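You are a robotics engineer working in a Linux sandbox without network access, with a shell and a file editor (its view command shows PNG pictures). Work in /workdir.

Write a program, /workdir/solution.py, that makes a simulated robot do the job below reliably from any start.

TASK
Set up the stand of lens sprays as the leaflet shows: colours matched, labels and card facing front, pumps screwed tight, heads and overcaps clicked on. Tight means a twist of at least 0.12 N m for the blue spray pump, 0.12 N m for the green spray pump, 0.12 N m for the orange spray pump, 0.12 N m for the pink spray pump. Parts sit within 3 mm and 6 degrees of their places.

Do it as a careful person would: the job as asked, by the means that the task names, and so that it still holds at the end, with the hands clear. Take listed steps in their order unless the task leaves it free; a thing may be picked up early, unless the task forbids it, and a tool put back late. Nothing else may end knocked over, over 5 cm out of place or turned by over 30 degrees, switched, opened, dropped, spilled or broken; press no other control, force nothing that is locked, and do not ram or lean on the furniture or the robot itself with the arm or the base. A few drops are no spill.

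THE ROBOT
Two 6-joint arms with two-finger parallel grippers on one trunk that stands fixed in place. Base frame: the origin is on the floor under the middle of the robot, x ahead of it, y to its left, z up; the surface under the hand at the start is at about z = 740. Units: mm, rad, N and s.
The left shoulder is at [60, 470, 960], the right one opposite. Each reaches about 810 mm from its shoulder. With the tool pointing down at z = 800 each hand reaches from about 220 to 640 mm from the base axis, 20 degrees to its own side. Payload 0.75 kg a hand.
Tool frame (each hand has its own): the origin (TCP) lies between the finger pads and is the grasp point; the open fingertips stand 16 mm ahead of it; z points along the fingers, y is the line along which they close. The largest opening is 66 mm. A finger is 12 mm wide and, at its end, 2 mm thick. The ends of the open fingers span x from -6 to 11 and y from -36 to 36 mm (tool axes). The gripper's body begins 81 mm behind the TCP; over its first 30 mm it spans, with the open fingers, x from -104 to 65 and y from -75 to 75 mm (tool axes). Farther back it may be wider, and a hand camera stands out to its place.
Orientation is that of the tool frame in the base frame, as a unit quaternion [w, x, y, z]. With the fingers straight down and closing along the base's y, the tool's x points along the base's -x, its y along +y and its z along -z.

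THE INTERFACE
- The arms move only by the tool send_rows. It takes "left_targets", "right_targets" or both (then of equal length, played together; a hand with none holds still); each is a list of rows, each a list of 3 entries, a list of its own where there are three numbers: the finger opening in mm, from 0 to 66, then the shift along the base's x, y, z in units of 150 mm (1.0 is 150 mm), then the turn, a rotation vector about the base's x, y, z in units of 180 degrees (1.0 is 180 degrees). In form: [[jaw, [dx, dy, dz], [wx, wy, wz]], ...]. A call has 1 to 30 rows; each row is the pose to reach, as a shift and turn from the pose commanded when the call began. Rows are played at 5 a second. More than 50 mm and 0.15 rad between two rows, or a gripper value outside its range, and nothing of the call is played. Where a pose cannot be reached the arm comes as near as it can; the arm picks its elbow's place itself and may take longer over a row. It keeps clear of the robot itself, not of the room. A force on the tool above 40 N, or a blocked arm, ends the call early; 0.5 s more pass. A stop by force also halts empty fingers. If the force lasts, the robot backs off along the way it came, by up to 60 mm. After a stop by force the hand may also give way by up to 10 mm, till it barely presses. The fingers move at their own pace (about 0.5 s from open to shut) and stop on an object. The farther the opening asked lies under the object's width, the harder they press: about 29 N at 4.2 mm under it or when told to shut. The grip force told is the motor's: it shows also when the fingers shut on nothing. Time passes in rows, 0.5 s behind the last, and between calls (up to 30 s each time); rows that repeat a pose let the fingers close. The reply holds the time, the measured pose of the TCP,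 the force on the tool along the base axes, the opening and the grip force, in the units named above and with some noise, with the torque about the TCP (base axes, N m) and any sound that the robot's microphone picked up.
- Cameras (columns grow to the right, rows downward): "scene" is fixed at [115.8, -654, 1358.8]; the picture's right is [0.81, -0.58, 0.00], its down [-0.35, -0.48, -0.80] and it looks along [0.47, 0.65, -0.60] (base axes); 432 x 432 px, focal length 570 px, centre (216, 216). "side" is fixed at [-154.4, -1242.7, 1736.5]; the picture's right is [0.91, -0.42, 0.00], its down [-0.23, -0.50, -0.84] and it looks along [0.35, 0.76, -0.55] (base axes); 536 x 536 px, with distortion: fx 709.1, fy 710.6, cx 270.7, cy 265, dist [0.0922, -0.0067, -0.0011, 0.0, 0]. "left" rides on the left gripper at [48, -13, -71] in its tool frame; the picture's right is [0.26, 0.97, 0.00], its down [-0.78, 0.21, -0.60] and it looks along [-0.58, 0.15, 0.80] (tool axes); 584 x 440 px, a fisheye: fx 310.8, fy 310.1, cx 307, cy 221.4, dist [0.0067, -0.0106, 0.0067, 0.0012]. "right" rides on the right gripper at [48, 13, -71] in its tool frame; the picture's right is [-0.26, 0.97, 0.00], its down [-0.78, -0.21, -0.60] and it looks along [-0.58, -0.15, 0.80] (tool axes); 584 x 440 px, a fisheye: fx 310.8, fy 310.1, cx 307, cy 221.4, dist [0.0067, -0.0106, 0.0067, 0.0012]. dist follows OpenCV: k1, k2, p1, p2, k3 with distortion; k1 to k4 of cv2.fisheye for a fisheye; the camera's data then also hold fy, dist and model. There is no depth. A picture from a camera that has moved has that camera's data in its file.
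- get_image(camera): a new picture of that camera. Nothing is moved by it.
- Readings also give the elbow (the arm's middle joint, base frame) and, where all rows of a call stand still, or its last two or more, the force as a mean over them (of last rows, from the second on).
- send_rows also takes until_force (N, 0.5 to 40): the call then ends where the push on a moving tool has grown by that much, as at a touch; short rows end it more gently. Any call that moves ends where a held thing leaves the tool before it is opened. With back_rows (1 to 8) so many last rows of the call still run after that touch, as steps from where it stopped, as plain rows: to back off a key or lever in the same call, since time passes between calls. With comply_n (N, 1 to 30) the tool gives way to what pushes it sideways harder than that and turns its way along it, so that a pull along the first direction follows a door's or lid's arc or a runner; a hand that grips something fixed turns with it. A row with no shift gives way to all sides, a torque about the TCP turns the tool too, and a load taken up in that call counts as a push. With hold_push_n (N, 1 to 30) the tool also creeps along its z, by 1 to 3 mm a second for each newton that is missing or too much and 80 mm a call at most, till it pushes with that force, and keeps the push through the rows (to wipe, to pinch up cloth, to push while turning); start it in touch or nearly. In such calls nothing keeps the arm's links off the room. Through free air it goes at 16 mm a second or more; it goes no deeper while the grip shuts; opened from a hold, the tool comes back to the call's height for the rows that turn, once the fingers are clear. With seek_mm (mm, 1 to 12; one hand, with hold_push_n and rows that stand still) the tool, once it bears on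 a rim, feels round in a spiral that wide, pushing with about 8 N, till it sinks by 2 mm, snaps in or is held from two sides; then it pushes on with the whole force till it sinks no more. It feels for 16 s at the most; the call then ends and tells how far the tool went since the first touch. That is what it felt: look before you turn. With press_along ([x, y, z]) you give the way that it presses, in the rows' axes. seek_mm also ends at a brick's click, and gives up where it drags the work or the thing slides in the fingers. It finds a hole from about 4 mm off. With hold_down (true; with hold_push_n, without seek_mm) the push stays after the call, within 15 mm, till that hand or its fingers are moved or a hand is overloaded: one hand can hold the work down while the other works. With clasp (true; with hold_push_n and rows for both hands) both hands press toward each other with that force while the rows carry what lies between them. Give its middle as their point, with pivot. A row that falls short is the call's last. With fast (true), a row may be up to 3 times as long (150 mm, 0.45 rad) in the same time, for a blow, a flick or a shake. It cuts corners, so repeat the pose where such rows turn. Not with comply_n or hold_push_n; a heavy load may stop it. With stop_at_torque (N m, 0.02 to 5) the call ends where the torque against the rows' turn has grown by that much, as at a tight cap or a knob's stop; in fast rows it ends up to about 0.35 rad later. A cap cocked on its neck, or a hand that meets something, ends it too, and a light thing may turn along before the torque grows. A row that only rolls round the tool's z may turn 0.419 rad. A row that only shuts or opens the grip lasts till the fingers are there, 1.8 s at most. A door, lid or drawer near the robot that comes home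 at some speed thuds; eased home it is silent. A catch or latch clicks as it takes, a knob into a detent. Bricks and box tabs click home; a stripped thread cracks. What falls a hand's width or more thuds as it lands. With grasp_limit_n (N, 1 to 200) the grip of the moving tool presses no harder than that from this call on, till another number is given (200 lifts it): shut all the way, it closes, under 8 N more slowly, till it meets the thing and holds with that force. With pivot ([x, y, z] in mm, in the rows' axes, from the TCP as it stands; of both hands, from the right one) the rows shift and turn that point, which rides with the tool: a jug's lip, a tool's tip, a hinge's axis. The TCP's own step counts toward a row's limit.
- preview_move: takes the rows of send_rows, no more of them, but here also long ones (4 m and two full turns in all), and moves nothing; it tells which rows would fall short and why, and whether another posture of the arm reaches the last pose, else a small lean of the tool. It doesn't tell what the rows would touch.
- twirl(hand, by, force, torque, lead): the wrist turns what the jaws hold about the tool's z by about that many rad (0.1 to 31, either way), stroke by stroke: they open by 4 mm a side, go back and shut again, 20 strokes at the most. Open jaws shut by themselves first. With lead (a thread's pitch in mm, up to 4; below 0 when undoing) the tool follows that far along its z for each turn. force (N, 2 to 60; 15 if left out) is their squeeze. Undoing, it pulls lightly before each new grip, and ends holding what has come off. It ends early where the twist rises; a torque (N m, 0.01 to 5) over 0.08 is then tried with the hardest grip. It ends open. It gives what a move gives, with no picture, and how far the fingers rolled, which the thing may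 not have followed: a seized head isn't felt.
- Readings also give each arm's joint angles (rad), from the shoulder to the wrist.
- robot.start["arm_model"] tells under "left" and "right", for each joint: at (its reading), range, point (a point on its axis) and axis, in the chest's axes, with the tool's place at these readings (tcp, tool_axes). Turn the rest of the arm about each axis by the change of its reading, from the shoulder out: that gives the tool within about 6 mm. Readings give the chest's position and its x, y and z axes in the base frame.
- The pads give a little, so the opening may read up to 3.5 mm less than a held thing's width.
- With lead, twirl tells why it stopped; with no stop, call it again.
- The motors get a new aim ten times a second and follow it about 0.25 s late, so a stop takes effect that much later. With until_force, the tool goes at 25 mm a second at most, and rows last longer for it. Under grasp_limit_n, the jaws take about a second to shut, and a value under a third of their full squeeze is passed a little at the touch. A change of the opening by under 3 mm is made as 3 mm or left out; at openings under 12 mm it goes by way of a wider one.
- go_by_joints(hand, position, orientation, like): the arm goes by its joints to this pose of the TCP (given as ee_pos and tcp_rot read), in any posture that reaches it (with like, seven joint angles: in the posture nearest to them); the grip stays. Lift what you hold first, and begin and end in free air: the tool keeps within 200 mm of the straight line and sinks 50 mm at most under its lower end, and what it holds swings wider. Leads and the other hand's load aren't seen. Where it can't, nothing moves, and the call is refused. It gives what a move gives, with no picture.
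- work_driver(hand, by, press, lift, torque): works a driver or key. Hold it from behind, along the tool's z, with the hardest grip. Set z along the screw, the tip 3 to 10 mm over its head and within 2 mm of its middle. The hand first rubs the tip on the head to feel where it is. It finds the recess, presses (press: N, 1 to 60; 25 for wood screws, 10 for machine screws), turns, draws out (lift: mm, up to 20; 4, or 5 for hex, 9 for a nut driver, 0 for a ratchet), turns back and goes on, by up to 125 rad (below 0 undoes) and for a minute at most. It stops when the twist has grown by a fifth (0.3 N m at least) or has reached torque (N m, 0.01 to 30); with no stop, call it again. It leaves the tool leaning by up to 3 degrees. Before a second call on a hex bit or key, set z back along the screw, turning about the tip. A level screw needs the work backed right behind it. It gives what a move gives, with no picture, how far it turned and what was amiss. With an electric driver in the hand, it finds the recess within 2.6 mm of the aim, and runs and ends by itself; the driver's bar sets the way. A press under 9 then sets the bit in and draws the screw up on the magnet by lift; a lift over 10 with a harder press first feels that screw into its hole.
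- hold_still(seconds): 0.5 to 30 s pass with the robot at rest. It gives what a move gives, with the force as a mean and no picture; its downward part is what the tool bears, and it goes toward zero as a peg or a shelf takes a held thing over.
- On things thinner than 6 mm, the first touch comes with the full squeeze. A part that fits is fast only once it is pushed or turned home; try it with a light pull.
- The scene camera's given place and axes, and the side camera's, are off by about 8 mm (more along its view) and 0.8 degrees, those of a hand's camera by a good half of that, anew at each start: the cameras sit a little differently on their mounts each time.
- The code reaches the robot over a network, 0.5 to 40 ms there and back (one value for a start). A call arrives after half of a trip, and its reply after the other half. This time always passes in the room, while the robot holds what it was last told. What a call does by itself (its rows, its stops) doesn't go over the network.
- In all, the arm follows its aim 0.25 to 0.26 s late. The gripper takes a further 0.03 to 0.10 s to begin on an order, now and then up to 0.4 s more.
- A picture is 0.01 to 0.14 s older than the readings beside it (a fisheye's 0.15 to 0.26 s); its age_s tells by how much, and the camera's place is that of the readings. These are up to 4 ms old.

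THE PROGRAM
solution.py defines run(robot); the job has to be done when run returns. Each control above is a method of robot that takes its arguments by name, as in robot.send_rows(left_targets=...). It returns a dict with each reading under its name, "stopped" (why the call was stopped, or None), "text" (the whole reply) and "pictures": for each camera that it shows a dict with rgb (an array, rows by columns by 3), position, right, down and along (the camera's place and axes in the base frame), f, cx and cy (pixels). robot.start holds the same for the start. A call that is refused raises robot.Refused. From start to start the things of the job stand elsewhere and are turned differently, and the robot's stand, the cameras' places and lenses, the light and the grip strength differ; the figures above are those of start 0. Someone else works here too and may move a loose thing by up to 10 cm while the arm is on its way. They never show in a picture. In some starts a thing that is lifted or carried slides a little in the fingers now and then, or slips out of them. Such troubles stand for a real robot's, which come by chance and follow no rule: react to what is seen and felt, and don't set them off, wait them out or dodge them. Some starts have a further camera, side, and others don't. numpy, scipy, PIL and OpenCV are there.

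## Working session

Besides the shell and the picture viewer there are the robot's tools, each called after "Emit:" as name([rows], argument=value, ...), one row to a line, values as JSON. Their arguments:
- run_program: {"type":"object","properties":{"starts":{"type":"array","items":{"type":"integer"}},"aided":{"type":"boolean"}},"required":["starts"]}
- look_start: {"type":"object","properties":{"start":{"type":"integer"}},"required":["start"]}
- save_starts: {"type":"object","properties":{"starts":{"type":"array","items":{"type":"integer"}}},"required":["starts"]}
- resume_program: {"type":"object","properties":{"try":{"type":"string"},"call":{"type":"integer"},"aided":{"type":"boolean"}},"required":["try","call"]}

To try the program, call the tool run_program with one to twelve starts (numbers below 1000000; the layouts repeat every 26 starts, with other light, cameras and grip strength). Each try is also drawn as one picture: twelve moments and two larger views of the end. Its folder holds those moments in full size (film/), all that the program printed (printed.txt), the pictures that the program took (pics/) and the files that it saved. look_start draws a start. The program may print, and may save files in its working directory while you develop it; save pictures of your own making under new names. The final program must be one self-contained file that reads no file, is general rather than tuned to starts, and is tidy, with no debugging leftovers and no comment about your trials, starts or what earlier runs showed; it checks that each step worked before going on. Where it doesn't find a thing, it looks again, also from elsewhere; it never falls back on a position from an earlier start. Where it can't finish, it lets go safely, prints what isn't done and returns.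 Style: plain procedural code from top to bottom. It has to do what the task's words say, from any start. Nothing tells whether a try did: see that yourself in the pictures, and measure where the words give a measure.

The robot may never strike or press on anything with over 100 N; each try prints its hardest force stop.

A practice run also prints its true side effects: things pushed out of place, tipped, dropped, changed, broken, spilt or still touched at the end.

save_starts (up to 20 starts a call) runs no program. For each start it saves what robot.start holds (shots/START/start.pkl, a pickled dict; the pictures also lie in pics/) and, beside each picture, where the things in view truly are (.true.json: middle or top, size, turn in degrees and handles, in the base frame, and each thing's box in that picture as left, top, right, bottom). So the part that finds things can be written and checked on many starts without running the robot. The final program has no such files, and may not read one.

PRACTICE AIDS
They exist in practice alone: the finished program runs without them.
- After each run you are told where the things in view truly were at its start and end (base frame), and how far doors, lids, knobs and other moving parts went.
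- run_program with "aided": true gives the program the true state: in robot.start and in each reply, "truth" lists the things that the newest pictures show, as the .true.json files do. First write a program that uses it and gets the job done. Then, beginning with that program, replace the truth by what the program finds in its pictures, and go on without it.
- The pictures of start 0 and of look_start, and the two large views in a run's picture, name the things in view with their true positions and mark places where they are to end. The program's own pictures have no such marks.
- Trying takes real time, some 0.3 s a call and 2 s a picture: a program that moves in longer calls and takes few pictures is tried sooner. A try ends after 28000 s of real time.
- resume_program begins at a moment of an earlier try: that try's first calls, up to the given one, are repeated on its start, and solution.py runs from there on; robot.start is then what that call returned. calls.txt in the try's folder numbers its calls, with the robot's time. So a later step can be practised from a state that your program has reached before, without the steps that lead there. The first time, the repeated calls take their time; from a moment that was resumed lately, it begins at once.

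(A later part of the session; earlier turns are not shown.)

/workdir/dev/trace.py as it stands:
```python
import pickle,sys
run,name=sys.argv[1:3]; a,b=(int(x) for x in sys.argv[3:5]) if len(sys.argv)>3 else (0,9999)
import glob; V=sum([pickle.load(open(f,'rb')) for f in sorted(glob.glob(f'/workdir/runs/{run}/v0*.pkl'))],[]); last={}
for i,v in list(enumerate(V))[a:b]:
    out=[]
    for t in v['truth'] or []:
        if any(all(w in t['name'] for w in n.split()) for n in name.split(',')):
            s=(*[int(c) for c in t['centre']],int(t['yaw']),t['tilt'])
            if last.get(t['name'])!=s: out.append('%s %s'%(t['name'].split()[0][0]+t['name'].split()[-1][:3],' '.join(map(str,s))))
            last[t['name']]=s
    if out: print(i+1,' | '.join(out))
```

```bash
cd /workdir && cat src/a_arm.py src/b_move.py
```

```text
"""Sets up the stand of lens sprays: bottles, pumps, heads, overcaps and header card."""
import cv2
import numpy as np
from scipy import sparse
from scipy.sparse.csgraph import connected_components
from scipy.spatial import ConvexHull
from scipy.spatial.transform import Rotation

# ---------------------------------------------------------------- frames and arm geometry
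# A pose is a 4 x 4 matrix in the base frame; lengths are in mm, angles in rad.

HANDS = ("left", "right")
SIDE = {"left": -1.0, "right": 1.0}
OTHER = {"left": "right", "right": "left"}
UPPER_ARM, FOREARM, TOOL_LENGTH, ELBOW_BEND = 305.85, 300.0, 199.7, 0.196
TOOL_AXES = np.array([[0.0, 0, 1], [0, 1, 0], [-1, 0, 0]])
# the joint angles that moves are planned in, and the wider stops that the motors' aim is kept in
JOINT_LOW = np.array([-1.2, -1.0, 0.44, -2.0, 0.25, -2.9])
JOINT_HIGH = np.array([2.6, 1.2, 2.75, 2.0, 2.1, 2.9])
JOINT_STOPS = np.array([[-2.9, -1.7, 0.3, -2.9, -1.7, -2.95], [2.9, 1.218, 3.0, 2.9, 2.17, 2.95]])
UP = np.array([0.0, 0, 1])
DEG = np.pi / 180

STATE = {}


class Failed(Exception):
    """A step could not be done."""


def turn(axis, angle):
    """Rotation matrices about the x (0), y (1) or z (2) axis."""
    angle = np.asarray(angle, float)
    i, j = (axis + 1) % 3, (axis + 2) % 3
    rot = np.zeros(angle.shape + (3, 3))
    rot[..., axis, axis] = 1
    rot[..., i, i] = rot[..., j, j] = np.cos(angle)
    rot[..., j, i] = np.sin(angle)
    rot[..., i, j] = -np.sin(angle)
    return rot


def pose(place=(0, 0, 0), rot=np.eye(3)):
    place = np.asarray(place, float)
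    frame = np.zeros(np.broadcast_shapes(place.shape[:-1], rot.shape[:-2]) + (4, 4))
    frame[..., :3, :3], frame[..., :3, 3], frame[..., 3, 3] = rot, place, 1
    return frame


def inverse(frame):
    return np.linalg.inv(frame)


def moved(frame, shift):
    return pose(frame[..., :3, 3] + shift, frame[..., :3, :3])


def apply(frame, points):
    return np.asarray(points, float) @ frame[..., :3, :3].swapaxes(-1, -2) + (
        frame[..., None, :3, 3] if np.ndim(points) > 1 else frame[..., :3, 3])


def rotvec(rot):
    return Rotation.from_matrix(rot).as_rotvec()


def spin(vector):
    return Rotation.from_rotvec(vector).as_matrix()


def norm(vectors):
    return np.linalg.norm(vectors, axis=-1)


def unit(vectors):
    return vectors / (norm(vectors)[..., None] + 1e-12)


def wrap(angle):
    return (angle + np.pi) % (2 * np.pi) - np.pi


def aimed(heading, pitch, roll=0.0):
    """Tool axes with the fingers pointing along a heading and pitched down."""
    return turn(2, heading) @ turn(1, pitch) @ turn(0, roll) @ TOOL_AXES


def shoulder(hand):
    return np.array([60.0, -470 * SIDE[hand], 960])


def linkage(hand, q):
    """Tool pose, joint places and joint axes for one or many sets of six joint angles."""
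    side, q = SIDE[hand], np.moveaxis(np.asarray(q, float), -1, 0)
    waist = turn(2, side * q[0])
    base = shoulder(hand) + 0 * waist[..., 2]
    elbow = base + (waist @ turn(1, q[1] + ELBOW_BEND))[..., 2] * UPPER_ARM
    fore = waist @ turn(1, q[1] + q[2] - np.pi / 2)
    wrist = elbow + fore[..., 0] * FOREARM
    bent = fore @ turn(0, side * q[3]) @ turn(1, q[4])
    tool = pose(wrist + bent[..., 0] * TOOL_LENGTH, bent @ turn(0, side * q[5]) @ TOOL_AXES)
    places = np.stack([base, base, elbow, wrist, wrist, wrist], -2)
    axes = np.stack([side * waist[..., 2], waist[..., 1], waist[..., 1],
                     side * fore[..., 0], bent[..., 1], side * bent[..., 0]], -2)
    return tool, places, axes


def forward(hand, q):
    return linkage(hand, q)[0]


def jacobian(hand, q, point):
    """Shift of a point on the tool and turn of the tool for each joint's turn."""
    _, places, axes = linkage(hand, q)
    return np.vstack([np.cross(axes, point - places).T, axes.T])


def solve_joints(hand, tool):
    """Joint angles for one or many tool poses; a pose out of reach gives a straight elbow."""
    side, rot = SIDE[hand], tool[..., :3, :3]
    wrist = tool[..., :3, 3] - rot[..., 2] * TOOL_LENGTH - shoulder(hand)
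    cosine = (norm(wrist) ** 2 - UPPER_ARM ** 2 - FOREARM ** 2) / (2 * UPPER_ARM * FOREARM)
    bend = np.arccos(np.clip(cosine, -1, 1))
    waist = np.arctan2(wrist[..., 1], wrist[..., 0])
    lean = np.arctan2(norm(wrist[..., :2]), wrist[..., 2]) - np.arctan2(
        FOREARM * np.sin(bend), UPPER_ARM + FOREARM * np.cos(bend))
    rest = (turn(2, waist) @ turn(1, lean + bend - np.pi / 2)).swapaxes(-1, -2) @ rot @ TOOL_AXES.T
    return np.stack([side * waist, lean - ELBOW_BEND, bend + ELBOW_BEND,
                     side * np.arctan2(rest[..., 1, 0], -rest[..., 2, 0]),
                     np.arccos(np.clip(rest[..., 0, 0], -1, 1)),
                     side * np.arctan2(rest[..., 0, 1], rest[..., 0, 2])], -1)


def joint_room(hand, tool):
    """How far the joint nearest to its limit is from it (below 0: out of reach)."""
    q = solve_joints(hand, tool) - STATE["offset"][hand]
    return np.minimum(q - JOINT_LOW, JOINT_HIGH - q).min(-1)


# ---------------------------------------------------------------- moving the soft arms
# Joint angles here are true ones: the reading plus the calibrated offset. The motors' aim
# lies beyond them by the sag under gravity, the friction and a bias that is learnt on the way.

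FRICTION = np.array([0.0012, 0.012, 0.005, 0.0035, 0.005, 0.003])
STIFFNESS = np.array([400.0, 250, 220, 150, 100, 20]) * 1000


def call(name, **arguments):
    try:
        reply = getattr(STATE["robot"], name)(**arguments)
    except STATE["robot"].Refused as refusal:
        raise Failed(f"{name} was refused: {refusal}")
    if "left_ee_pos" in reply:
        STATE["reading"] = reply
    STATE["snaps"] += "heard: snap" in reply["text"]
    return reply


def read_arm(hand, reading):
    """Joint angles and tool pose as the motors report them."""
    q = np.array(reading[hand + "_joint angles"], float)[[0, 1, 3, 4, 5, 6]]
    return q, pose(reading[hand + "_ee_pos"], forward(hand, q)[:3, :3])


def joints(hand):
    return read_arm(hand, STATE["reading"])[0] + STATE["offset"][hand]


def tool_pose(hand, reading=None):
    q, tool = read_arm(hand, reading or STATE["reading"])
    return moved(forward(hand, q + STATE["offset"][hand]), tool[:3, 3] - forward(hand, q)[:3, 3])


def opening(hand):
    return STATE["reading"][hand + "_grip_width"]


def sag(hand, q):
    tool, _, axes = linkage(hand, q)
    lever = axes @ np.cross(tool[:3, 2], -UP)
    fore = np.cos(q[1] + q[2] - np.pi / 2)
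    return np.array([0, 16 * (np.sin(q[1] + ELBOW_BEND) + 0.6 * fore + 0.15 * lever[1]),
                     7 * (fore + 0.25 * lever[2]), 10 * lever[3], 6 * lever[4], 0]) / 1000


def play(hand, aims, jaw=None, pace=30.0, rest=0, **options):
    """Takes the motors' aim through joint angles, at so many mm a row."""
    if jaw is not None:
        STATE["jaw"][hand] = float(np.clip(jaw, 0, 66))
    path = [STATE["aim"][hand]]
    for aim in np.clip(np.reshape(aims, (-1, 6)), *JOINT_STOPS):
        line = np.linspace(path[-1], aim, 9)
        tools = forward(hand, line)
        turns = norm(rotvec(tools[1:, :3, :3] @ tools[:-1, :3, :3].swapaxes(1, 2)))
        rows = max(8 * norm(np.diff(tools[:, :3, 3], axis=0)).max() / pace, 8 * turns.max() / 0.12,
                   np.abs(aim - path[-1]).max() / 0.15, 1)
        path += list(np.linspace(path[-1], aim, int(np.ceil(rows)) + 1)[1:])
    path = path[1:] + [path[-1]] * rest
    for part in np.array_split(np.array(path), (len(path) + 23) // 24):
        begin, tools = forward(hand, STATE["aim"][hand]), forward(hand, part)
        shifts = (tools[:, :3, 3] - begin[:3, 3]) / 150
        turns = rotvec(tools[:, :3, :3] @ begin[:3, :3].T) / np.pi
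        rows = [[STATE["jaw"][hand], s.tolist(), t.tolist()] for s, t in zip(shifts, turns)]
        reply = call("send_rows", **{hand + "_targets": rows}, **options)
        if reply["stopped"] or "out of reach" in reply["text"]:
            resume(hand)
            raise Failed(f"the {hand} arm was stopped: {reply['stopped'] or 'out of reach'}")
        STATE["aim"][hand] = part[-1]


def resume(hand):
    """Gives the motors a known aim, at the place where the arm is."""
    q = joints(hand)
    STATE["aim"][hand], STATE["drag"][hand], STATE["known"][hand] = q - STATE["offset"][hand], np.zeros(6), False
    aim = np.clip(STATE["aim"][hand] - sag(hand, q) + STATE["bias"][hand], *JOINT_STOPS)
    tool = forward(hand, aim)
    call("go_by_joints", hand=hand, position=tool[:3, 3].tolist(),
         orientation=np.roll(Rotation.from_matrix(tool[:3, :3]).as_quat(), 1).tolist(),
         like=np.insert(aim, 2, 0).tolist())
    STATE["aim"][hand], STATE["known"][hand] = aim, True


def drive(hand, path, force=None, point=None, **options):
    """Goes through true joint angles; with a force, the arm leans on a point with it."""
    aims, last, drag = [], joints(hand), STATE["drag"][hand]
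    for q in path:
        drag = np.where(np.abs(q - last) > 0.0012, np.sign(q - last), drag)
        aim = q - STATE["offset"][hand] - sag(hand, q) + FRICTION * drag + STATE["bias"][hand]
        if force is not None:
            aim = aim + jacobian(hand, q, point)[:3].T @ force / STIFFNESS
        aims.append(aim)
        last = q
    STATE["drag"][hand] = drag
    play(hand, aims, **options)


def learn_bias(hand):
    """After a move in free air: what the aim holds beyond sag and friction."""
    q = joints(hand)
    bias = STATE["aim"][hand] - q + STATE["offset"][hand] + sag(hand, q) - FRICTION * STATE["drag"][hand]
    STATE["bias"][hand] = np.clip(bias, -0.035, 0.035)


def line_to(hand, goal, step=12.0):
    """Joint angles along the straight way to a tool pose."""
    begin = tool_pose(hand)
    shift, twist = goal[:3, 3] - begin[:3, 3], rotvec(goal[:3, :3] @ begin[:3, :3].T)
    share = np.linspace(0, 1, int(max(norm(shift) / step, norm(twist) / 0.1)) + 2)[1:, None]
    tools = pose(begin[:3, 3] + share * shift, spin(share * twist) @ begin[:3, :3])
    path = np.clip(solve_joints(hand, tools), *(JOINT_STOPS + STATE["offset"][hand]))
    if norm((forward(hand, path) - tools)[:, :3, 3]).max() > 15 or path[:, 4].min() < 0.05:
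        raise Failed(f"the {hand} arm cannot reach along its way")
    return path


def slide(hand, goal, step=12.0, **options):
    drive(hand, line_to(hand, goal, step), **options)
    learn_bias(hand)


def miss_at(hand, goal, spot, height=None):
    """How far a spot of the tool, and the tool's turn, are off a goal once the shoulder has swung it to a height."""
    tool = tool_pose(hand)
    miss = np.r_[apply(tool, spot) - apply(goal, spot), rotvec(tool[:3, :3] @ goal[:3, :3].T)]
    swing = jacobian(hand, joints(hand), apply(tool, spot))[:, 1]
    return miss if height is None else miss + swing * (height - miss[2]) / swing[2]


def steer(hand, spot, miss, drop, follow):
    """One small step: the shoulder drops, the other joints follow by their own measure, the light ones undo a miss."""
    slopes, light = jacobian(hand, joints(hand), apply(tool_pose(hand), spot)), [0, 3, 4, 5]
    weight, change = np.r_[3, 3, 0.5, np.full(3, 70.0)], np.zeros(6)
    part = slopes[:, light] * weight[:, None]
    change[light] = -np.linalg.solve(part.T @ part + 150 * np.eye(4), part.T @ (miss * weight * (1, 1, 0, 1, 1, 1)))
    whole = slopes * np.repeat([1, 300], 3)[:, None]
    plumb = np.linalg.solve(whole.T @ whole + np.diag([0, 0, 2500, 0, 0, 0]), -whole[2])
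    change += plumb * follow
    change[1] -= (drop + follow * slopes[2] @ plumb) / slopes[2, 1]
    drag = np.where(np.abs(change) > (0.0003, np.inf, np.inf, 0.0008, 0.0008, 0.003), np.sign(change), STATE["drag"][hand])
    drag[1] = 1 if drop else drag[1]
    aim = STATE["aim"][hand] + change + 0.7 * FRICTION * (drag - STATE["drag"][hand])
    STEERS.append([hand, change, STATE["drag"][hand], drag, aim - STATE["aim"][hand], joints(hand), tool_pose(hand)])
    STATE["drag"][hand] = drag
    play(hand, [aim], pace=4)
    STEERS[-1] += [joints(hand), tool_pose(hand)]


def descend(hand, goal, spot, entry=0.0, lowest=0.0, step=4.0, within=0.45):
    """Lowers a spot of the tool along the plumb line through its goal, steering it to the entry.

    It bears on something when it lags more than the sticky shoulder usually makes it.
    Returns the height over the goal at which it ends.
    """
    lag, usual, waited, snaps, hover = 0.0, None, 0, STATE["snaps"], max(entry + 2, lowest)
    level = height = miss_at(hand, goal, spot)[2]
    trace = []
    for _ in range(60):
        near, guided = entry - 1.5 < height < entry + 5, height < entry - 0.5
        miss = miss_at(hand, goal, spot, entry if near else level)
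        astray = not guided and norm(miss[:2]) > within
        wait = astray and height < hover + 1.5 and waited < 7
        bears = lag - (4.0 if usual is None else usual) > (4.5 if height < entry + 2 else 15)
        if bears or STATE["snaps"] > snaps or (height < lowest + 0.8 and not wait):
            break
        drop = 0 if wait else min(step, height - (hover if height > hover + 1.5 else lowest))
        follow, level = (0, entry) if near else (level - height + drop / 2, height - drop / 2)
        steer(hand, spot, 0.8 * miss * astray, drop, follow)
        sunk = height - miss_at(hand, goal, spot)[2]
        if drop and sunk > max(0.4 * drop, 0.9):
            usual = max(lag, lag + drop - sunk, -np.inf if usual is None else usual)
        lag, waited, height = lag + (drop - sunk) * (drop > 0), waited + wait, height - sunk
        trace.append("(%.1f)%.1f/%.1f" % (norm(miss[:2]), drop, sunk))
    note("    desc", " ".join(trace), miss[:2], round(height, 1), "STOP" * bool(bears))
    return height


def rub(hand, goal, spot):
    """Moves a spot that bears on a rim round its goal in a growing spiral, till it sinks."""
    height = miss_at(hand, goal, spot)[2]
    trace = []
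    for step in range(24):
        aside = turn(2, step * 50 * DEG)[:, 0] * (0.8 + 0.12 * step)
        steer(hand, spot, 0.8 * miss_at(hand, moved(goal, aside), spot), 0.2, 0)
        trace.append("%.1f,%.1f,%.1f" % tuple(miss_at(hand, goal, spot)[:3]))
        if miss_at(hand, goal, spot)[2] < height - 1.5:
            break
    note("    RUB", step, round(height, 1), " ".join(trace), STATE["reading"][hand + "_wrist_force"])


def lift(hand, height):
    """Draws the hand straight up; no joint is sent on ahead of those that stick."""
    begin = tool_pose(hand)
    drive(hand, line_to(hand, moved(begin, 4 * UP)), pace=4)
    for _ in range(int(height / 5) + 7):
        risen = (tool_pose(hand) - begin)[2, 3]
        note("   lift", (tool_pose(hand) - begin)[:3, 3], rotvec(tool_pose(hand)[:3, :3] @ begin[:3, :3].T) / DEG)
        if risen > height - 3:
            return learn_bias(hand)
        play(hand, [STATE["aim"][hand] + 0.85 * (solve_joints(hand, moved(begin, (risen + 7) * UP)) - joints(hand))], pace=4)
    raise Failed(f"the {hand} hand's load is stuck")


def set_jaw(hand, jaw, **options):
    play(hand, [], jaw=jaw, rest=3, **options)


def take_over(robot):
    STATE.update(robot=robot, reading=robot.start, things={}, lens={}, known={}, snaps=0)
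    for name in ("offset", "mount", "aim", "drag", "bias"):
        STATE[name] = {hand: np.zeros(6) for hand in HANDS}
    STATE["jaw"] = {hand: 66.0 for hand in HANDS}
    for hand in HANDS:
        resume(hand)
```

```bash
cd /workdir && python3 dev/trace.py 023_start3 "orange bottle,pink bottle" 0 312 | tail -60; grep -n MARK runs/023_start3/log.txt | head -40 | awk '{printf "%s %s %s; ", $2,$4,$5}'
```

```text
1 obot 290 -2 786 96 0 | pbot 641 158 777 77 0
63 obot 288 -1 821 97 0
64 obot 332 -9 816 0 2
65 obot 330 -10 786 2 0
71 obot 328 -9 826 2 0
72 obot 438 -61 846 0 2
73 obot 460 -64 828 1 2
76 obot 461 -61 820 1 2
78 obot 462 -62 796 1 2
79 obot 462 -62 796 0 2
80 obot 461 -61 796 0 0
93 pbot 644 159 812 78 2
94 pbot 328 -12 814 89 1
95 pbot 330 -13 786 90 0
116 pbot 330 -12 827 90 0
117 pbot 437 -120 843 91 2
118 pbot 459 -121 830 91 2
121 pbot 462 -120 822 91 2
122 pbot 462 -120 822 90 2
123 pbot 462 -120 820 90 1
124 pbot 463 -120 820 90 1
125 obot 462 -61 796 1 0 | pbot 463 -120 797 90 1
127 pbot 463 -120 796 90 0
145 pbot 463 -121 796 90 0
160 obot 464 -61 796 0 0 | pbot 463 -121 796 89 0
174 obot 463 -61 796 0 0
176 obot 464 -61 796 0 0
187 obot 464 -62 796 0 0
190 pbot 463 -122 796 89 0
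191 pbot 464 -122 796 89 0
205 obot 465 -62 796 -1 0 | pbot 463 -122 796 89 0
206 obot 465 -62 796 -1 1
207 obot 465 -62 796 -1 0 | pbot 464 -122 796 89 0
214 obot 464 -62 796 -1 0
215 obot 465 -62 796 -2 0
216 obot 464 -63 796 -1 0
217 obot 465 -62 796 -2 0
218 obot 464 -63 796 -1 0
219 obot 465 -63 796 -1 0
220 obot 465 -62 796 -1 0
221 obot 465 -62 796 -3 0
222 obot 465 -62 796 -2 0
223 obot 465 -62 796 -3 0 | pbot 464 -122 796 88 0
237 pbot 465 -121 796 89 0
238 pbot 465 -121 796 89 1
239 pbot 464 -122 796 89 0
244 pbot 464 -122 796 88 0
246 pbot 464 -122 796 89 0
247 pbot 464 -122 796 88 0
250 pbot 465 -122 796 88 0
251 pbot 464 -122 796 88 0
252 pbot 464 -122 796 87 0
253 obot 466 -62 796 -3 0 | pbot 465 -122 796 87 0
254 pbot 465 -122 796 88 0
255 obot 466 -61 796 -3 0 | pbot 465 -121 796 88 0
291 obot 467 -61 796 -3 0
309 obot 467 -61 796 -2 0
311 obot 467 -62 796 -1 0 | pbot 466 -121 796 88 0
26 bottle_blue 61; 42 bottle_green 128; 56 bottle_orange 195; 81 bottle_pink 311; 84 card_left 330; 87 card_right 343; 95 brought 386; 98 card_left 403; 100 card_over 409; 112 returned 435; 128 pump_blue 503; 146 screw_blue 601; 161 pump_green 754; 177 screw_green 841; 192 pump_orange 989; 208 screw_orange 1075; 224 pump_pink 1262; 240 screw_pink 1343; 256 head_blue 1512; 266 held_blue_head 1567; 278 head_green 1606; 282 held_green_head 1625; 298 head_orange 1690; 302 held_orange_head 1706; 314 held_orange_head 1794; 337 head_pink 1868; 341 held_pink_head 1884; 355 head_orange 1934; 415 cap_blue 2116; 419 held_blue_cap 2133; 431 cap_green 2181; 441 held_green_cap 2211; 451 cap_pink 2254; 455 held_pink_cap 2271; 467 card 2311; 470 card_left 2330; 472 card_over 2338; 491 card_right 2403; 493 card_over 2409; 524 card_over 2490; 
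```

```bash
cd /workdir && cat src/d_shape.py src/e_see.py
```

```text
# ---------------------------------------------------------------- shapes
# A thing is a dict with its kind, its colour and its pose: in the base frame, or in the tool
# frame of the hand that holds it. Its own z points up and its front faces its own -x.

COLOURS = ("blue", "green", "orange", "pink")
FIXED = ("mat", "stand", "holder", "fixtures")
POCKETS = {colour: np.array([-14.5, 90 - 60 * k, 10]) for k, colour in enumerate(COLOURS)}
SLOT, GROOVE = np.array([30.5, 0, 10]), np.array([120.0, 160, 0])


def solid(corners, paint=None, rounding=0.0):
    """A convex solid: corners, face planes, and points on its edges with both faces' normals."""
    corners = np.asarray(corners, float)
    hull, edges = ConvexHull(corners), []
    normals = hull.equations[:, :3]
    for face, neighbours in enumerate(hull.neighbors):
        for k, other in enumerate(neighbours):
            if other > face and normals[face] @ normals[other] < 0.9999:
                a, b = corners[np.delete(hull.simplices[face], k)]
                count = int(np.ceil(norm(b - a) ** 0.75 / 1.6))
                edges += [[a + (b - a) * (i + 0.5) / count, unit(b - a), normals[face], normals[other]]
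                          for i in range(count)]
    middle = (corners.min(0) + corners.max(0)) / 2
    return {"corners": corners, "planes": np.unique(hull.equations.round(4), axis=0), "paint": paint, "rounding": rounding,
            "edges": np.array(edges), "middle": middle, "radius": norm(corners - middle).max()}


def block(half_x, half_y, low, high, corner=0.0, paint=None, rounding=0.0, at=(0, 0)):
    """An upright prism with rounded corners: one radius, or one for each corner."""
    angles = (np.arange(24) + 0.5) * 15 * DEG
    ring, corner = np.c_[np.cos(angles), np.sin(angles)], np.repeat(np.broadcast_to(corner, 4), 6)[:, None]
    ring = np.sign(ring) * ((half_x, half_y) - corner) + ring * corner * 1.004 + at
    return solid([[x, y, z] for x, y in np.unique(ring, axis=0) for z in (low, high)], paint, rounding)


def rod(radius, low, high, paint=None, rounding=0.0):
    return block(radius, radius, low, high, radius, paint, rounding)


def finger(side, stations):
    return solid([[x, PAD[1] + side * y, z] for z, x0, x1, y0, y1 in stations for x in (x0, x1) for y in (y0, y1)])


PAD = np.array([2.7, 0.7, 0])
FINGER = np.array([[16, -2.1, 7.6, 0, 2.65], [-20, -14.9, 15.1, 3.55, 17.4], [-36, -22, 18.5, 5, 24],
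                   [-47, -27, 26, 6, 28], [-80, -24, 22, 7, 28]])
SHAPES = {
    "bottle": [block(16.7, 16.7, 0, 62, 3.8, "own"), rod(8.2, 58, 74, "own")],
    "pump": [rod(12.55, 0, 14.8, "own", 1.6), rod(8.95, 10, 20.1, "own", 1.8), rod(1.95, 20.1, 29.9, "white", 1.7),
             rod(1.5, -50, 3, "white")],
    "head": [block(6.65, 6.65, 0, 14.1, (3.2, 3.2, 6.65, 6.65), "own"),
             solid(rod(2.15, 6.4, 6.8)["corners"] @ turn(1, np.pi / 2) + 9.5 * UP, "white")],
    "cap": [rod(11, 0, 26.8, "own")],
    "card": [block(1.5, 110, 0, 170)] + [block(0.1, 24.4, 24, 117.3, 0, colour, at=(-1.6, 53.75 * (1.5 - k)))
                                         for k, colour in enumerate(COLOURS)],
    "stand": [block(44.8, 134.9, 0, 30, 6, "dark"), block(1.9, 110.5, 28.4, 28.5, 0, "shade", at=SLOT[:2])] + [
        block(17.4, 17.4, 28.4, 28.5, 0, "shade", at=place[:2]) for place in POCKETS.values()],
    "holder": [block(14.8, 122, 0, 18, at=GROOVE[:2]), block(1.85, 110.3, 17.9, 18, 0, "shade", at=GROOVE[:2])],
    "fixtures": [block(20, 120, 0, 56, at=(117, -168)), block(30, 400, -10, 290, at=(185, -335)),
                 block(170, 150, -10, 60, at=(-25, -480)), block(20, 900, -10, 600, at=(305, 0))],
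    "mat": [block(171, 295, -9, 0, at=(-24, 0)), block(600, 900, -30, -9)],
}
FINGERS = {side: [finger(side, FINGER[:3]), finger(side, FINGER[2:])] for side in (-1, 1)}


def place_of(thing, view=None):
    """A thing's pose in the base frame, now or when a picture was taken."""
    if not thing.get("hand"):
        return thing["pose"]
    return (view["hands"][thing["hand"]][0] if view else tool_pose(thing["hand"])) @ thing["pose"]


def riders(base):
    """The things that sit on a base, and those that sit on them."""
    seated = [thing for thing in STATE["things"].values() if thing.get("base") is base]
    return seated + [top for thing in seated for top in riders(thing)]


def put(thing, frame):
    """Gives a thing a new pose; its riders go along."""
    change = frame @ inverse(thing["pose"])
    for rider in riders(thing):
        rider["pose"] = change @ rider["pose"]
    thing["pose"] = frame


def paint_of(thing, part):
    return thing["colour"] if part["paint"] == "own" else part["paint"]


def crossing(part, frame, eye, points, grow):
    """Where lines from an eye (0) through points (1) enter a solid; infinite if they miss it."""
    back = inverse(frame)
    start, way = apply(back, eye), (points - eye) @ back[:3, :3].T
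    if norm(np.cross(part["middle"] - start, unit(way))).min() > part["radius"] + grow:
        return np.full(len(points), np.inf)
    gap, speed = part["planes"] @ np.append(start, 1) - grow, way @ part["planes"][:, :3].T + 1e-9
    enter = np.where(speed < 0, -gap / speed, 0).max(1)
    return np.where(enter < np.where(speed > 0, -gap / speed, np.inf).min(1), enter, np.inf)


def among(item, items):
    return any(item is other for other in items)


def in_sight(view, points, things=(), part=None, paint=None):
    """Which points neither fingers nor things hide; the given things, or this part of them, don't count.

    With a paint, things of that paint also hide the points that lie before them.
    """
    eye, clear = view["eye"][:3, 3], np.ones(len(points), bool)
    if not len(points):
        return clear
    reached = 1 - 1.5 / norm(points - eye)
    for tool, jaw in view["hands"].values():
        for side, pieces in FINGERS.items():
            for piece in pieces:
                clear &= crossing(piece, tool @ pose((0, side * jaw / 2, 0)), eye, points, 1.0) > 1
    for other in STATE["things"].values():
        for piece in SHAPES[other["kind"]] if other["kind"] != "mat" else ():
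            if piece["paint"] == "shade":
                continue
            if not among(other, things) or (part is not None and piece is not part):
                alike = paint is not None and paint_of(other, piece) == paint
                enter = crossing(piece, place_of(other, view), eye, points, 3.0 if alike else 0.4)
                clear &= np.isinf(enter) if alike else enter > reached
    return clear
# ---------------------------------------------------------------- measuring things in pictures

HUES = {"blue": (222, 32, 0.35), "green": (125, 48, 0.3), "orange": (22, 13, 0.68), "pink": (335, 30, 0.33)}


def ramp(values, middle, width):
    return np.clip((values - middle) / width + 0.5, 0, 1)


def likeness(rgb, paint):
    """How much colours look like a paint, from 0 to 1."""
    hsv = cv2.cvtColor(np.float32(rgb).reshape(-1, 1, 3) / 255, cv2.COLOR_RGB2HSV).reshape(np.shape(rgb))
    hue, strength, light = np.moveaxis(hsv, -1, 0)
    if paint == "dark":
        return ramp(-light, -0.45, 0.2) * ramp(rgb[..., 2] + 14.0 - 0.85 * rgb[..., 0], 0, 14)
    if paint == "shade":
        return -2 * np.log(light + 0.05)
    if paint == "white":
        return ramp(-strength, -0.3, 0.25)
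    middle, spread, least = HUES[paint]
    return ramp(spread - np.abs(wrap((hue - middle) * DEG)) / DEG, 0, 8) * ramp(strength, least, 0.14) * ramp(light, 0.1, 0.06)


def outline(view, thing, part, frame):
    """A part's outline as far as it shows: points in the thing's frame, pixels, outward directions."""
    points, along, first, second = np.moveaxis(part["edges"], 1, 0)
    to_eye = apply(inverse(frame), view["eye"][:3, 3]) - points
    rim = (first * to_eye).sum(1) * (second * to_eye).sum(1) < 0
    points, along, outward = points[rim], along[rim], unit(first + second)[rim]
    across = unit(np.cross(along, to_eye[rim]))
    across *= np.sign((across * outward).sum(1))[:, None]
    points = points + part["rounding"] * (outward[:, 2:] > 0) * (across - outward / (outward * first[rim]).sum(1)[:, None])
    pixels, ahead, outside = (project(view, apply(frame, p)) for p in (points, points + along, points + across))
    normals = unit((ahead - pixels)[:, ::-1] * (1, -1))
    normals *= np.sign((normals * (outside - pixels)).sum(1))[:, None]
    keep = in_picture(view, pixels, 6)
    keep[keep] = in_sight(view, apply(frame, points[keep]), [thing], None if part["paint"] == "shade" else part)
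    return points[keep], pixels[keep], normals[keep]


def find_edges(view, pixels, normals, paint, reach):
    """The three likeliest edges along each normal: how many pixels out they lie, and their worth."""
    steps = np.arange(-reach - 4, reach + 4.5)
    spots = pixels[:, None] + steps[:, None] * normals[:, None]
    line = np.mean([sample(view["rgb"], spots + aside * normals[:, None, ::-1] * (1, -1)) for aside in (-1.2, 0, 1.2)], 0)
    windows = np.lib.stride_tricks.sliding_window_view(line, 7, axis=1)
    step = norm(windows @ np.array([0, 0.35, 0.65, 0, -0.65, -0.35, 0]))
    worth = step ** 2 / (step ** 2 + (0.1 * norm(windows.mean(-1)) + 6) ** 2)
    drop = 0 if paint is None else np.lib.stride_tricks.sliding_window_view(
        likeness(line, paint), 7, axis=1) @ np.array([1, 1, 1, 0, -1, -1, -1]) / 3
    before, peak, after = step[:, :-2], step[:, 1:-1], step[:, 2:]
    worth = (worth * np.clip(0.45 + 0.55 * drop, 0, 1))[:, 1:-1] * (peak >= before) * (peak > after)
    shifts = steps[4:-4] + np.clip(0.5 * (before - after) / np.minimum(before - 2 * peak + after, -1e-3), -0.5, 0.5)
    best = np.argsort(-worth, axis=1)[:, :3]
    return np.take_along_axis(shifts, best, 1), np.take_along_axis(worth, best, 1)


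def match_edges(slopes, shifts, worths, spread, guesses, widths):
    """The unknowns that put most outline points on an edge, and the worth of each point's edge."""
    for width in widths:
        misses = shifts - (guesses @ slopes.T)[..., None]
        pulls = worths * np.exp(-0.5 * (misses / width[:, None]) ** 2)
        chosen = pulls.argmax(2)[..., None]
        pull, miss = (np.take_along_axis(values, chosen, 2)[..., 0] for values in (pulls, misses))
        weighted = slopes.T * (0.6 * pull / width ** 2)[:, None]
        merit = 0.6 * pull.sum(1) - 0.5 * ((guesses / spread) ** 2).sum(1)
        guesses = guesses + np.linalg.solve(weighted @ slopes + np.diag(spread ** -2.0), (
            (weighted * miss[:, None]).sum(2) - guesses / spread ** 2)[..., None])[..., 0]
    return guesses[merit.argmax()], pull[merit.argmax()]


def fit(thing, views, spread, reach=8.0, swivel=0.0):
    """Moves a thing with its riders till their outlines lie on the pictures' edges; returns how well they do.

    spread: how far the pose may be off along and about each axis; swivel: and about the thing's
    own z; reach: how far to look, in mm.
    """
    if not views:
        return 0.0
    begin, middle = thing["pose"], SHAPES[thing["kind"]][0]["middle"]
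    parts = [(member, part, inverse(begin) @ member["pose"])
             for member in [thing] + riders(thing) for part in SHAPES[member["kind"]]]
    sizes = np.array([view["focal"][0] / norm(apply(place_of(thing, view), middle) - view["eye"][:3, 3]) for view in views])
    play_of = [0.1 if view["hand"] == thing.get("hand") or len(views) == 1 else 0.35 for view in views]
    spread = np.maximum(np.r_[spread, swivel, 0.15, np.repeat(play_of, 3)], 1e-6)
    unknown, chance = np.zeros(len(spread)), np.random.default_rng(0)
    for span in (reach, max(reach / 3, 1.5), 1.5):
        lines = [(np.zeros((0, len(spread))), np.zeros((0, 3)), np.zeros((0, 3)), np.zeros(0))]
        for number, view in enumerate(views):
            own = slice(8 + 3 * number, 11 + 3 * number)
            frame = moved(place_of(thing, view), unknown[own])
            carrier = (frame @ inverse(thing["pose"]))[:3, :3]
            for member, part, seat in parts:
                points, pixels, normals = outline(view, member, part, frame @ seat)
                if len(points) < 3:
                    continue
                shifts, worths = find_edges(view, pixels, normals, paint_of(member, part),
                                            int(np.clip(span * sizes[number], 3, 45)))
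                points, slope = apply(seat, points), np.zeros((len(points), len(spread)))
                slope[:, own] = np.stack([((project(view, apply(frame, points) + 0.1 * axis) - pixels) * normals).sum(1) * 10
                                          for axis in np.eye(3)], 1)
                slope[:, :3] = slope[:, own] @ carrier
                slope[:, 3:6] = np.cross((points - middle) @ thing["pose"][:3, :3].T, slope[:, :3])
                slope[:, 6] = slope[:, 3:6] @ thing["pose"][:3, 2]
                shifts, slope[:, 7] = shifts + (slope @ unknown)[:, None], 1
                lines.append((slope, shifts, worths, np.full(len(points), sizes[number])))
        slopes, shifts, worths, scales = (np.concatenate(column) for column in zip(*lines))
        count = int(np.clip(12000 / (len(slopes) + 1), 2, 60)) if span == reach else 1
        guesses = np.tile(unknown, (count, 1))
        guesses[1:, :7] += chance.normal(size=(count - 1, 7)) * spread[:7]
        widths = [np.maximum(scales * span * share, 0.8) for share in (0.3, 0.3, 0.2, 0.12, 0.07, 0.04, 0.04, 0.04)]
        unknown, pull = match_edges(slopes, shifts, worths, spread, guesses, widths)
        rot = spin(unknown[3:6]) @ begin[:3, :3] @ turn(2, unknown[6])
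        put(thing, pose(apply(begin, middle) + unknown[:3] - rot @ middle, rot))
    return pull.sum() / max(len(pull), 15)


def find_mount(hand, views):
    """Finds how a camera sits on its hand from the edges of the open fingers."""
    view = dict(views[0], rgb=np.percentile([v["rgb"] for v in views], 75, axis=0).astype(np.uint8))
    (tip, back, front, _, thick), (root, far_back, far_front, far_inner, far_outer) = FINGER[:2]
    lines = [((back, 0, tip), (far_back, far_inner, root), 14), ((front, thick, tip), (far_front, far_outer, root), 14),
             ((back, 0, tip), (front, 0, tip), 5)]
    points = np.vstack([np.linspace(a, b, count + 2)[1:-1] for a, b, count in lines])
    along = np.vstack([np.tile(unit(np.subtract(b, a)), (count, 1)) for a, b, count in lines])
    points = points + (0, view["hands"][hand][1] / 2, 0)
    points, along = np.vstack([points, points * (1, -1, 1)]) + (0, PAD[1], 0), np.vstack([along, along * (1, -1, 1)])

    def seen(mount, where):
        view["eye"] = pose(view["mount"][:3, 3] + mount[:3], spin(mount[3:6]) @ view["mount"][:3, :3])
        return project(view, where)

    mount, spread = np.zeros(7), np.array([4, 4, 6, 0.008, 0.008, 0.008, 0.2])
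    for reach in (40, 25, 12, 6, 3):
        pixels = seen(mount, points)
        normals = unit((seen(mount, points + along) - pixels)[:, ::-1] * (1, -1))
        inside = np.repeat(pixels.reshape(2, -1, 2).mean(1), len(points) // 2, 0)
        normals *= np.sign(((pixels - inside) * normals).sum(1))[:, None]
        shift, worth = (values[:, 0] for values in find_edges(view, pixels, normals, "dark", reach))
        found = worth > 0.6
        slopes = np.stack([((seen(mount + step, points) - pixels) * normals).sum(1) * 1e4
                           for step in np.eye(7) * 1e-4], 1)[found] + np.eye(7)[6]
        misses = shift[found] + slopes[:, :6] @ mount[:6]
        for _ in range(5):
            weight = 6 / (1 + ((misses - slopes @ mount) / (reach / 3)) ** 2)
            mount = np.linalg.solve((slopes.T * weight) @ slopes + np.diag(spread ** -2.0), (slopes.T * weight) @ misses)
    if (np.abs(misses - slopes @ mount) < 1).sum() < 45:
        raise Failed(f"the fingers are not found in the {hand} camera's pictures")
    STATE["mount"][hand], STATE["lens"][hand] = mount[:6], view
```

```bash
cd /workdir && cat src/h_find.py
```

```text
# ---------------------------------------------------------------- finding things
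# Colour votes from all pictures give likely places; there each way of resting is tried against
# the colours and then the edges. Label, nozzle and opening tell which way round a thing is.

MAT_TOP = 749.0
SURVEY = [(300, 330, 950, 0, 100, 0), (420, 340, 940, -35, 80, 25), (490, 210, 970, -35, 55, -25),
          (470, 60, 960, -15, 60, 35), (400, -30, 960, -45, 70, 0), (370, 30, 930, -30, 95, -25),
          (290, 130, 1010, 5, 75, 20), (270, 0, 930, -15, 105, 40), (400, 170, 930, -5, 85, -50),
          (330, 230, 910, -30, 60, 0), (430, 270, 1010, 0, 95, 0)]


def lattice(*axes):
    return np.stack(np.meshgrid(*axes, indexing="ij"), -1).reshape(-1, len(axes)).astype(float)


def ring(radius, count=12):
    return radius * turn(2, np.arange(count) * 2 * np.pi / count)[:, :, 0]


def hollow(radius):
    return np.vstack([ring(radius * share) for share in (0.3, 0.55, 0.75)]), ring(radius * 0.95), -UP, False


# points on a mark, points beside it, the way it faces, and whether it is white (or a dark hollow)
MARKS_OF = {"bottle": [(lattice([-16.7], [-9, -3, 3, 9], [27, 33, 49, 56]), lattice([-16.7], [-9, 0, 9], [14, 19]),
                        -np.eye(3)[0], True)],
            "head": [(lattice([-6.8], [-0.8, 0, 0.8], [8.7, 9.5, 10.3]),
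                      np.array([(-5.4, -3.9, 9), (-6.4, 4, 9), (-5.4, -3.9, 7), (-6.4, 4, 7), (-6.6, 0, 4.5)]),
                      -np.eye(3)[0], True)],
            "cap": [hollow(11)]}


def name_of(thing):
    return " ".join(filter(None, (thing["colour"], thing["kind"])))


def middle_of(thing):
    return apply(place_of(thing), SHAPES[thing["kind"]][0]["middle"])


def has_heading(thing):
    return thing["kind"] not in ("pump", "cap") or abs(place_of(thing)[2, 2]) < 0.9


def survey():
    """Takes pictures from many postures and calibrates arms and cameras with them."""
    views = []
    for hand in HANDS:
        park(OTHER[hand])
        side, own = -SIDE[hand], []
        for x, y, z, heading, pitch, roll in SURVEY:
            travel(hand, pose((x, side * y - 30 * (side < 0), z), aimed(side * heading * DEG, pitch * DEG, side * roll * DEG)))
            own.append(look(hand))
        find_mount(hand, own)
        views += own
    for view in views:
        place_view(view, STATE["offset"][view["hand"]], STATE["mount"][view["hand"]])
    calibrate(views)
    return views


def on_furniture(points):
    """The places on table, mat, stand or rack that lie under points."""
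    floor = np.full(len(points), -np.inf)
    for kind in FIXED:
        frame = STATE["things"][kind, None]["pose"]
        for part in SHAPES[kind]:
            local = apply(inverse(frame), points) * (1, 1, 0) + part["middle"] * UP
            inside = (local @ part["planes"][:, :3].T + part["planes"][:, 3]).max(1) < 0
            floor[inside] = np.maximum(floor[inside], frame[2, 3] + part["corners"][:, 2].max())
    return np.c_[points[:, :2], floor]


def painted(view, points, paint):
    pixels = project(view, points)
    return likeness(sample(view["rgb"], pixels), paint) * in_picture(view, pixels)


def votes(views, points, paint):
    """The share of the pictures with a clear sight of each point that show a paint there."""
    shown = np.array([in_picture(view, project(view, points)) & in_sight(view, points, paint=paint) for view in views])
    return (shown * [painted(view, points, paint) for view in views]).sum(0) / (shown.sum(0) + 0.15 * len(views) ** 0.7)


def best_views(thing, views, count=7):
    """The nearest pictures that show most of a thing."""
    points, merits = outer_points(thing), []
    for view in views:
        own = apply(place_of(thing, view), points)
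        share = (in_picture(view, project(view, own), 4) & in_sight(view, own, [thing])).mean()
        merits.append(share ** 2 / norm(own.mean(0) - view["eye"][:3, 3]) * (share > 0.3))
    return [views[k] for k in np.argsort(merits)[::-1][:count] if merits[k] > 0]


def colour_match(thing, views, frames=None):
    """For poses of a thing: the share of it that shows in its colour, and that of its surroundings."""
    parts = [part for part in SHAPES[thing["kind"]] if part["paint"] == "own"]
    points = np.vstack([part["corners"][::5] for part in parts])
    middle, half = (points.min(0) + points.max(0)) / 2, np.ptp(points, axis=0) / 2
    shells = [middle + (points - middle) * (1 + grow / half) for grow in (-1.8, 3.5)]
    sums = np.zeros((2, 1 if frames is None else len(frames), 2))
    for view in views:
        own = place_of(thing, view)[None] if frames is None else frames
        for total, shell in zip(sums, shells):
            world = apply(own, shell).reshape(-1, 3)
            shown = in_picture(view, project(view, world))
            if len(own) == 1:
                shown &= in_sight(view, world, [thing], paint=thing["colour"])
            total += np.stack([painted(view, world, thing["colour"]) * shown, shown], 1).reshape(len(own), -1, 2).sum(1)
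    return sums[..., 0] / (sums[..., 1] + 0.15 * len(points))


def mark_shown(thing, views, frame):
    """How strongly the pictures speak for (above 0) or against a thing's mark being where a pose has it."""
    total = 0.0
    for on, beside, facing, white in MARKS_OF[thing["kind"]]:
        for view in views:
            world, sight = apply(frame, np.vstack([on, beside])), view["eye"][:3, 3] - apply(frame, on.mean(0))
            weight = np.clip(unit(sight) @ frame[:3, :3] @ facing - 0.15, 0, 0.45) * min(700 / norm(sight), 4)
            if weight and in_picture(view, project(view, world)).all() and in_sight(view, world, [thing]).all():
                rgb = sample(view["rgb"], project(view, world)) + 12.0
                inner, outer = np.split(np.log(rgb.min(1)) if white else -np.log(rgb.max(1)), [len(on)])
                contrast = inner.mean() - np.median(outer) if white else np.percentile(inner, 80) - np.median(outer)
                total += weight * np.clip(contrast / (0.2 if white else 0.3) - 1, -1, 1.5)
    return total


def orient(thing, views):
    """Turns a thing the way round that its mark shows; returns the way to look from if that is in doubt."""
    kind, middle = thing["kind"], SHAPES[thing["kind"]][0]["middle"]
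    if kind not in MARKS_OF:
        return None
    rots = turn(0, np.array([0, np.pi])) if kind == "cap" else turn(2, np.arange(0, 360, 90 if kind == "bottle" else 10) * DEG)
    frames = thing["pose"] @ pose(middle - rots @ middle, rots)
    shown = np.array([mark_shown(thing, views, frame) for frame in frames])
    facings = frames[:, :3, :3] @ MARKS_OF[kind][0][2]
    best = shown.argmax()
    rivals = np.where(facings @ facings[best] < 0.6, shown, -np.inf)
    thing["pose"] = frames[best]
    STATE["dbg"] = (shown[best], rivals.max())
    if shown[best] - rivals.max() > 1 and shown[best] > (0.5 if kind == "head" else -0.5):
        return None
    unsure = (shown > shown[best] - 1) & (facings[:, 2] > -0.5)
    return facings[np.argmax(np.where(unsure, -np.abs(shown) - 0.2 * facings[:, 0], -np.inf))]


def resting_turns(kind, raised):
    yaws = turn(2, np.arange(0, 360, 15) * DEG)
    standing, lying = {"bottle": (6, 24), "pump": (1, 0) if raised else (0, 24), "head": (1, 0), "cap": (1, 12)}[kind]
    return np.vstack([yaws[:standing], yaws[:lying] @ turn(1, np.pi / 2)])


def find(sought, views):
    """Looks for a loose thing in pictures; tells whether it is found."""
    kind, colour = sought["kind"], sought["colour"]
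    STATE["things"].pop((kind, colour), None)
    if not views:
        return False
    grid = on_furniture(apply(STATE["things"]["mat", None]["pose"], lattice(np.arange(-225, 285, 3.5), np.arange(-330, 325, 3.5), [0])))
    grid = grid[grid[:, 2] < MAT_TOP + (40 if kind == "bottle" else 70)]
    grid = grid[np.argsort(-sum(painted(view, grid + 5 * UP, colour) for view in views))[:2500]]
    score, tried = votes(views, grid + 5 * UP, colour), []
    while len(tried) < 30 and score.max() > 0.35:
        peak = grid[score.argmax()]
        near = (norm(grid - peak) < 45) & (score > 0.6 * score.max()) & (grid[:, 2] == peak[2])
        blob = connected_components(norm(grid[near, None] - grid[near]) < 6)[1]
        spot = grid[near][blob == blob[score[near].argmax()]].mean(0)
        score[norm(grid - peak) < 22] = 0
        raised = spot[2] > MAT_TOP + 40
        rots = resting_turns(kind, raised)
        frames = np.array([pose(spot, rot) if kind == "pump" and rot[2, 2] > 0.9 else resting(kind, spot, rot) for rot in rots])
        thing = {"kind": kind, "colour": colour, "pose": frames[0]}
        seen = best_views(thing, views, 5)
        shifts = lattice([-2, -1, 0, 1, 2], [-2, -1, 0, 1, 2], [0]) * (5 if kind == "bottle" else 2.5)
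        trials = moved(frames[:, None], shifts).reshape(-1, 4, 4)
        inner, outer = colour_match(thing, seen, trials)
        merit = (inner - 0.6 * outer) * (0.8 if raised != (kind == "pump") else 1)
        if kind == "pump" and not raised and seen:
            tube = apply(trials, lattice([0], [0], np.arange(-45, -4, 5))).reshape(-1, 3)
            merit += 0.6 * inner * np.mean([painted(view, tube, "white") for view in seen], 0).reshape(len(trials), -1).mean(1)
        for upright in (True, False):
            own = np.where((trials[:, 2, 2] > 0.9) == upright, merit, -1)
            tried.append((own.max(), trials[own.argmax()], seen))
    found = []
    for merit, frame, seen in sorted(tried, key=lambda trial: -trial[0])[:4]:
        if merit > 0.2:
            thing = {"kind": kind, "colour": colour, "pose": frame}
            edges = fit(thing, seen, [4, 4, 1.5, 0, 0, 0.2 * has_heading(thing)])
            inner, outer = colour_match(thing, seen)[:, 0]
            found.append((edges + inner - 0.6 * outer, edges, inner, thing, outer, merit))
    STATE["dbg"] = [np.array([f[0], f[1], f[2], f[4], f[5]]) for f in sorted(found, key=lambda f: -f[0])[:2]]
    _, edges, inner, thing = max(found, key=lambda trial: trial[0], default=(0, 0, 0, None))[:4]
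    if edges < 0.2 or inner < 0.55 or edges + inner < 0.9:
        return False
    STATE["things"][kind, colour] = sought
    sought.update(pose=thing["pose"], hand=None, base=None)
    return True


def view_of(points, things=(), earlier=(), toward=None, away=150):
    """A picture of points by the free hand that is better placed for it, or None."""
    for hand in sorted(HANDS, key=lambda hand: norm(shoulder(hand) - points[0])):
        if not load_of(hand):
            if not load_of(OTHER[hand]):
                park(OTHER[hand])
            view = watch(hand, points, things, earlier, toward, away)
            if view:
                return view
    return None


def search(thing, views):
    """Looks over ever more of the table, outward from where a thing was thought to be, till it is found."""
    spots = on_furniture(apply(STATE["things"]["mat", None]["pose"], lattice(np.arange(-200, 270, 30), np.arange(-300, 301, 30), [0])))
    spots = spots[spots[:, 2] < MAT_TOP + 70] + 10 * UP
    spots = spots[gaps(spots, 0) > 0]
    spots = spots[np.argsort(norm(spots - middle_of(thing)))]
    for _ in range(25):
        for view in views:
            spots = spots[~(in_picture(view, project(view, spots), 20) & in_sight(view, spots) & (norm(spots - view["eye"][:3, 3]) < 400))]
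        if not len(spots):
            break
        view, spots = view_of(spots[:1], toward=UP, away=250), spots[1:]
        if view:
            views.append(view)
            if find(thing, views):
                return
    raise Failed(f"the {name_of(thing)} is not found")


def inspect(thing):
    """Makes sure by fresh pictures where a thing is and which way round."""
    views, toward = [], None
    for _ in range(5):
        view = view_of(middle_of(thing)[None], [thing], views, toward, 150 if views else 220)
        views += [view] if view else []
        if (thing.get("base") or thing["kind"] == "card") and fit_resting(thing, views, 3, 3) > 0.2:
            thing["sure"] = True
            return
        if thing["kind"] == "card":
            raise Failed("the card is not where it was")
        if not find(thing, views):
            search(thing, views)
        toward, asked = orient(thing, views), toward
        note("inspect", name_of(thing), middle_of(thing), thing["pose"][:3, 0], thing["pose"][2, 2], toward, STATE["dbg"])
        thing["sure"] = toward is None
        if (thing["sure"] or (asked is not None and toward @ asked > 0.9)) and len(best_views(thing, views)) > 1:
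            break
    fit_resting(thing, best_views(thing, views), 2)


def find_all(views):
    """Finds the kit and its parts; a part that is not found is first sought behind the card."""
    find_kit(views)
    hidden = STATE["things"]["card", None]["pose"] @ pose((70, 0, 0))
    parts = {(kind, colour): {"kind": kind, "colour": colour, "pose": hidden, "sure": False}
             for kind in ("pump", "bottle", "cap", "head") for colour in COLOURS}
    for thing in [thing for thing in parts.values() if find(thing, views)]:
        seen = best_views(thing, views)
        thing["sure"] = orient(thing, views) is None and len(seen) > 2
        fit(thing, seen, [2, 2, 1.5, 0, 0, 0.1 * has_heading(thing)], 4)
    for key, thing in parts.items():
        if key not in STATE["things"]:
            attempt(inspect, thing, 1)
    return parts


def find_stand(views):
    """The pose of the dark block that is the stand."""
    xs, ys = np.arange(330, 740, 5), np.arange(-330, 330, 5)
    dark = votes(views, lattice(xs, ys, [MAT_TOP + 30]), "dark").reshape(len(xs), len(ys)).astype(np.float32)
    trials = []
    for yaw in np.arange(-45, 46, 3) * DEG:
        local = np.abs(lattice(np.arange(-160, 161, 5), np.arange(-170, 171, 5), [0]) @ turn(2, yaw))[:, :2] - (45, 135)
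        inside, around = local.max(1) < 0, np.abs(local.max(1) - 18) < 12
        match = cv2.filter2D(dark, -1, (inside / inside.sum() - around / around.sum()).reshape(65, -1))
        i, j = np.unravel_index(match.argmax(), match.shape)
        trials.append((match.max(), xs[i], ys[j], yaw))
    match, x, y, yaw = max(trials)
    stand = {"kind": "stand", "colour": None, "pose": pose((x, y, MAT_TOP), turn(2, yaw))}
    if match < 0.25 or fit(stand, best_views(stand, views, 10), [6, 6, 2, 0, 0, 0.04], 12) < 0.15:
        raise Failed("the stand is not found")
    return stand["pose"]


def check_stand():
    """Looks whether the stand is where it was, and finds it anew if not."""
    stand = STATE["things"]["stand", None]
    middle = middle_of(stand)[None] + 20 * UP
    views = list(filter(None, [view_of(middle, [stand] + riders(stand), toward=(-0.5, 0, 1), away=270)]))
    if not views or fit_resting(stand, views, 4, 1.5) > 0.3:
        return
    views += filter(None, [view_of(middle + (0, side, 90), [stand] + riders(stand), toward=(-100, side, 200), away=270)
                           for side in (-120, 120)])
    del STATE["things"]["stand", None]
    try:
        put(stand, find_stand(views))
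    finally:
        STATE["things"]["stand", None] = stand


def find_kit(views):
    """Finds the stand, and with it the mat and the fixtures; then the card in its holder."""
    frame = find_stand(views)
    STATE["things"].update({(kind, None): {"kind": kind, "colour": None, "pose": frame} for kind in FIXED})
    card = {"kind": "card", "colour": None, "sure": True, "pose": frame @ pose(GROOVE)}
    if fit(card, best_views(card, views, 8), [4, 4, 2, 0, 0.05, 0.02]) < 0.2:
        raise Failed("the card is not found")
    STATE["things"]["card", None] = card
```

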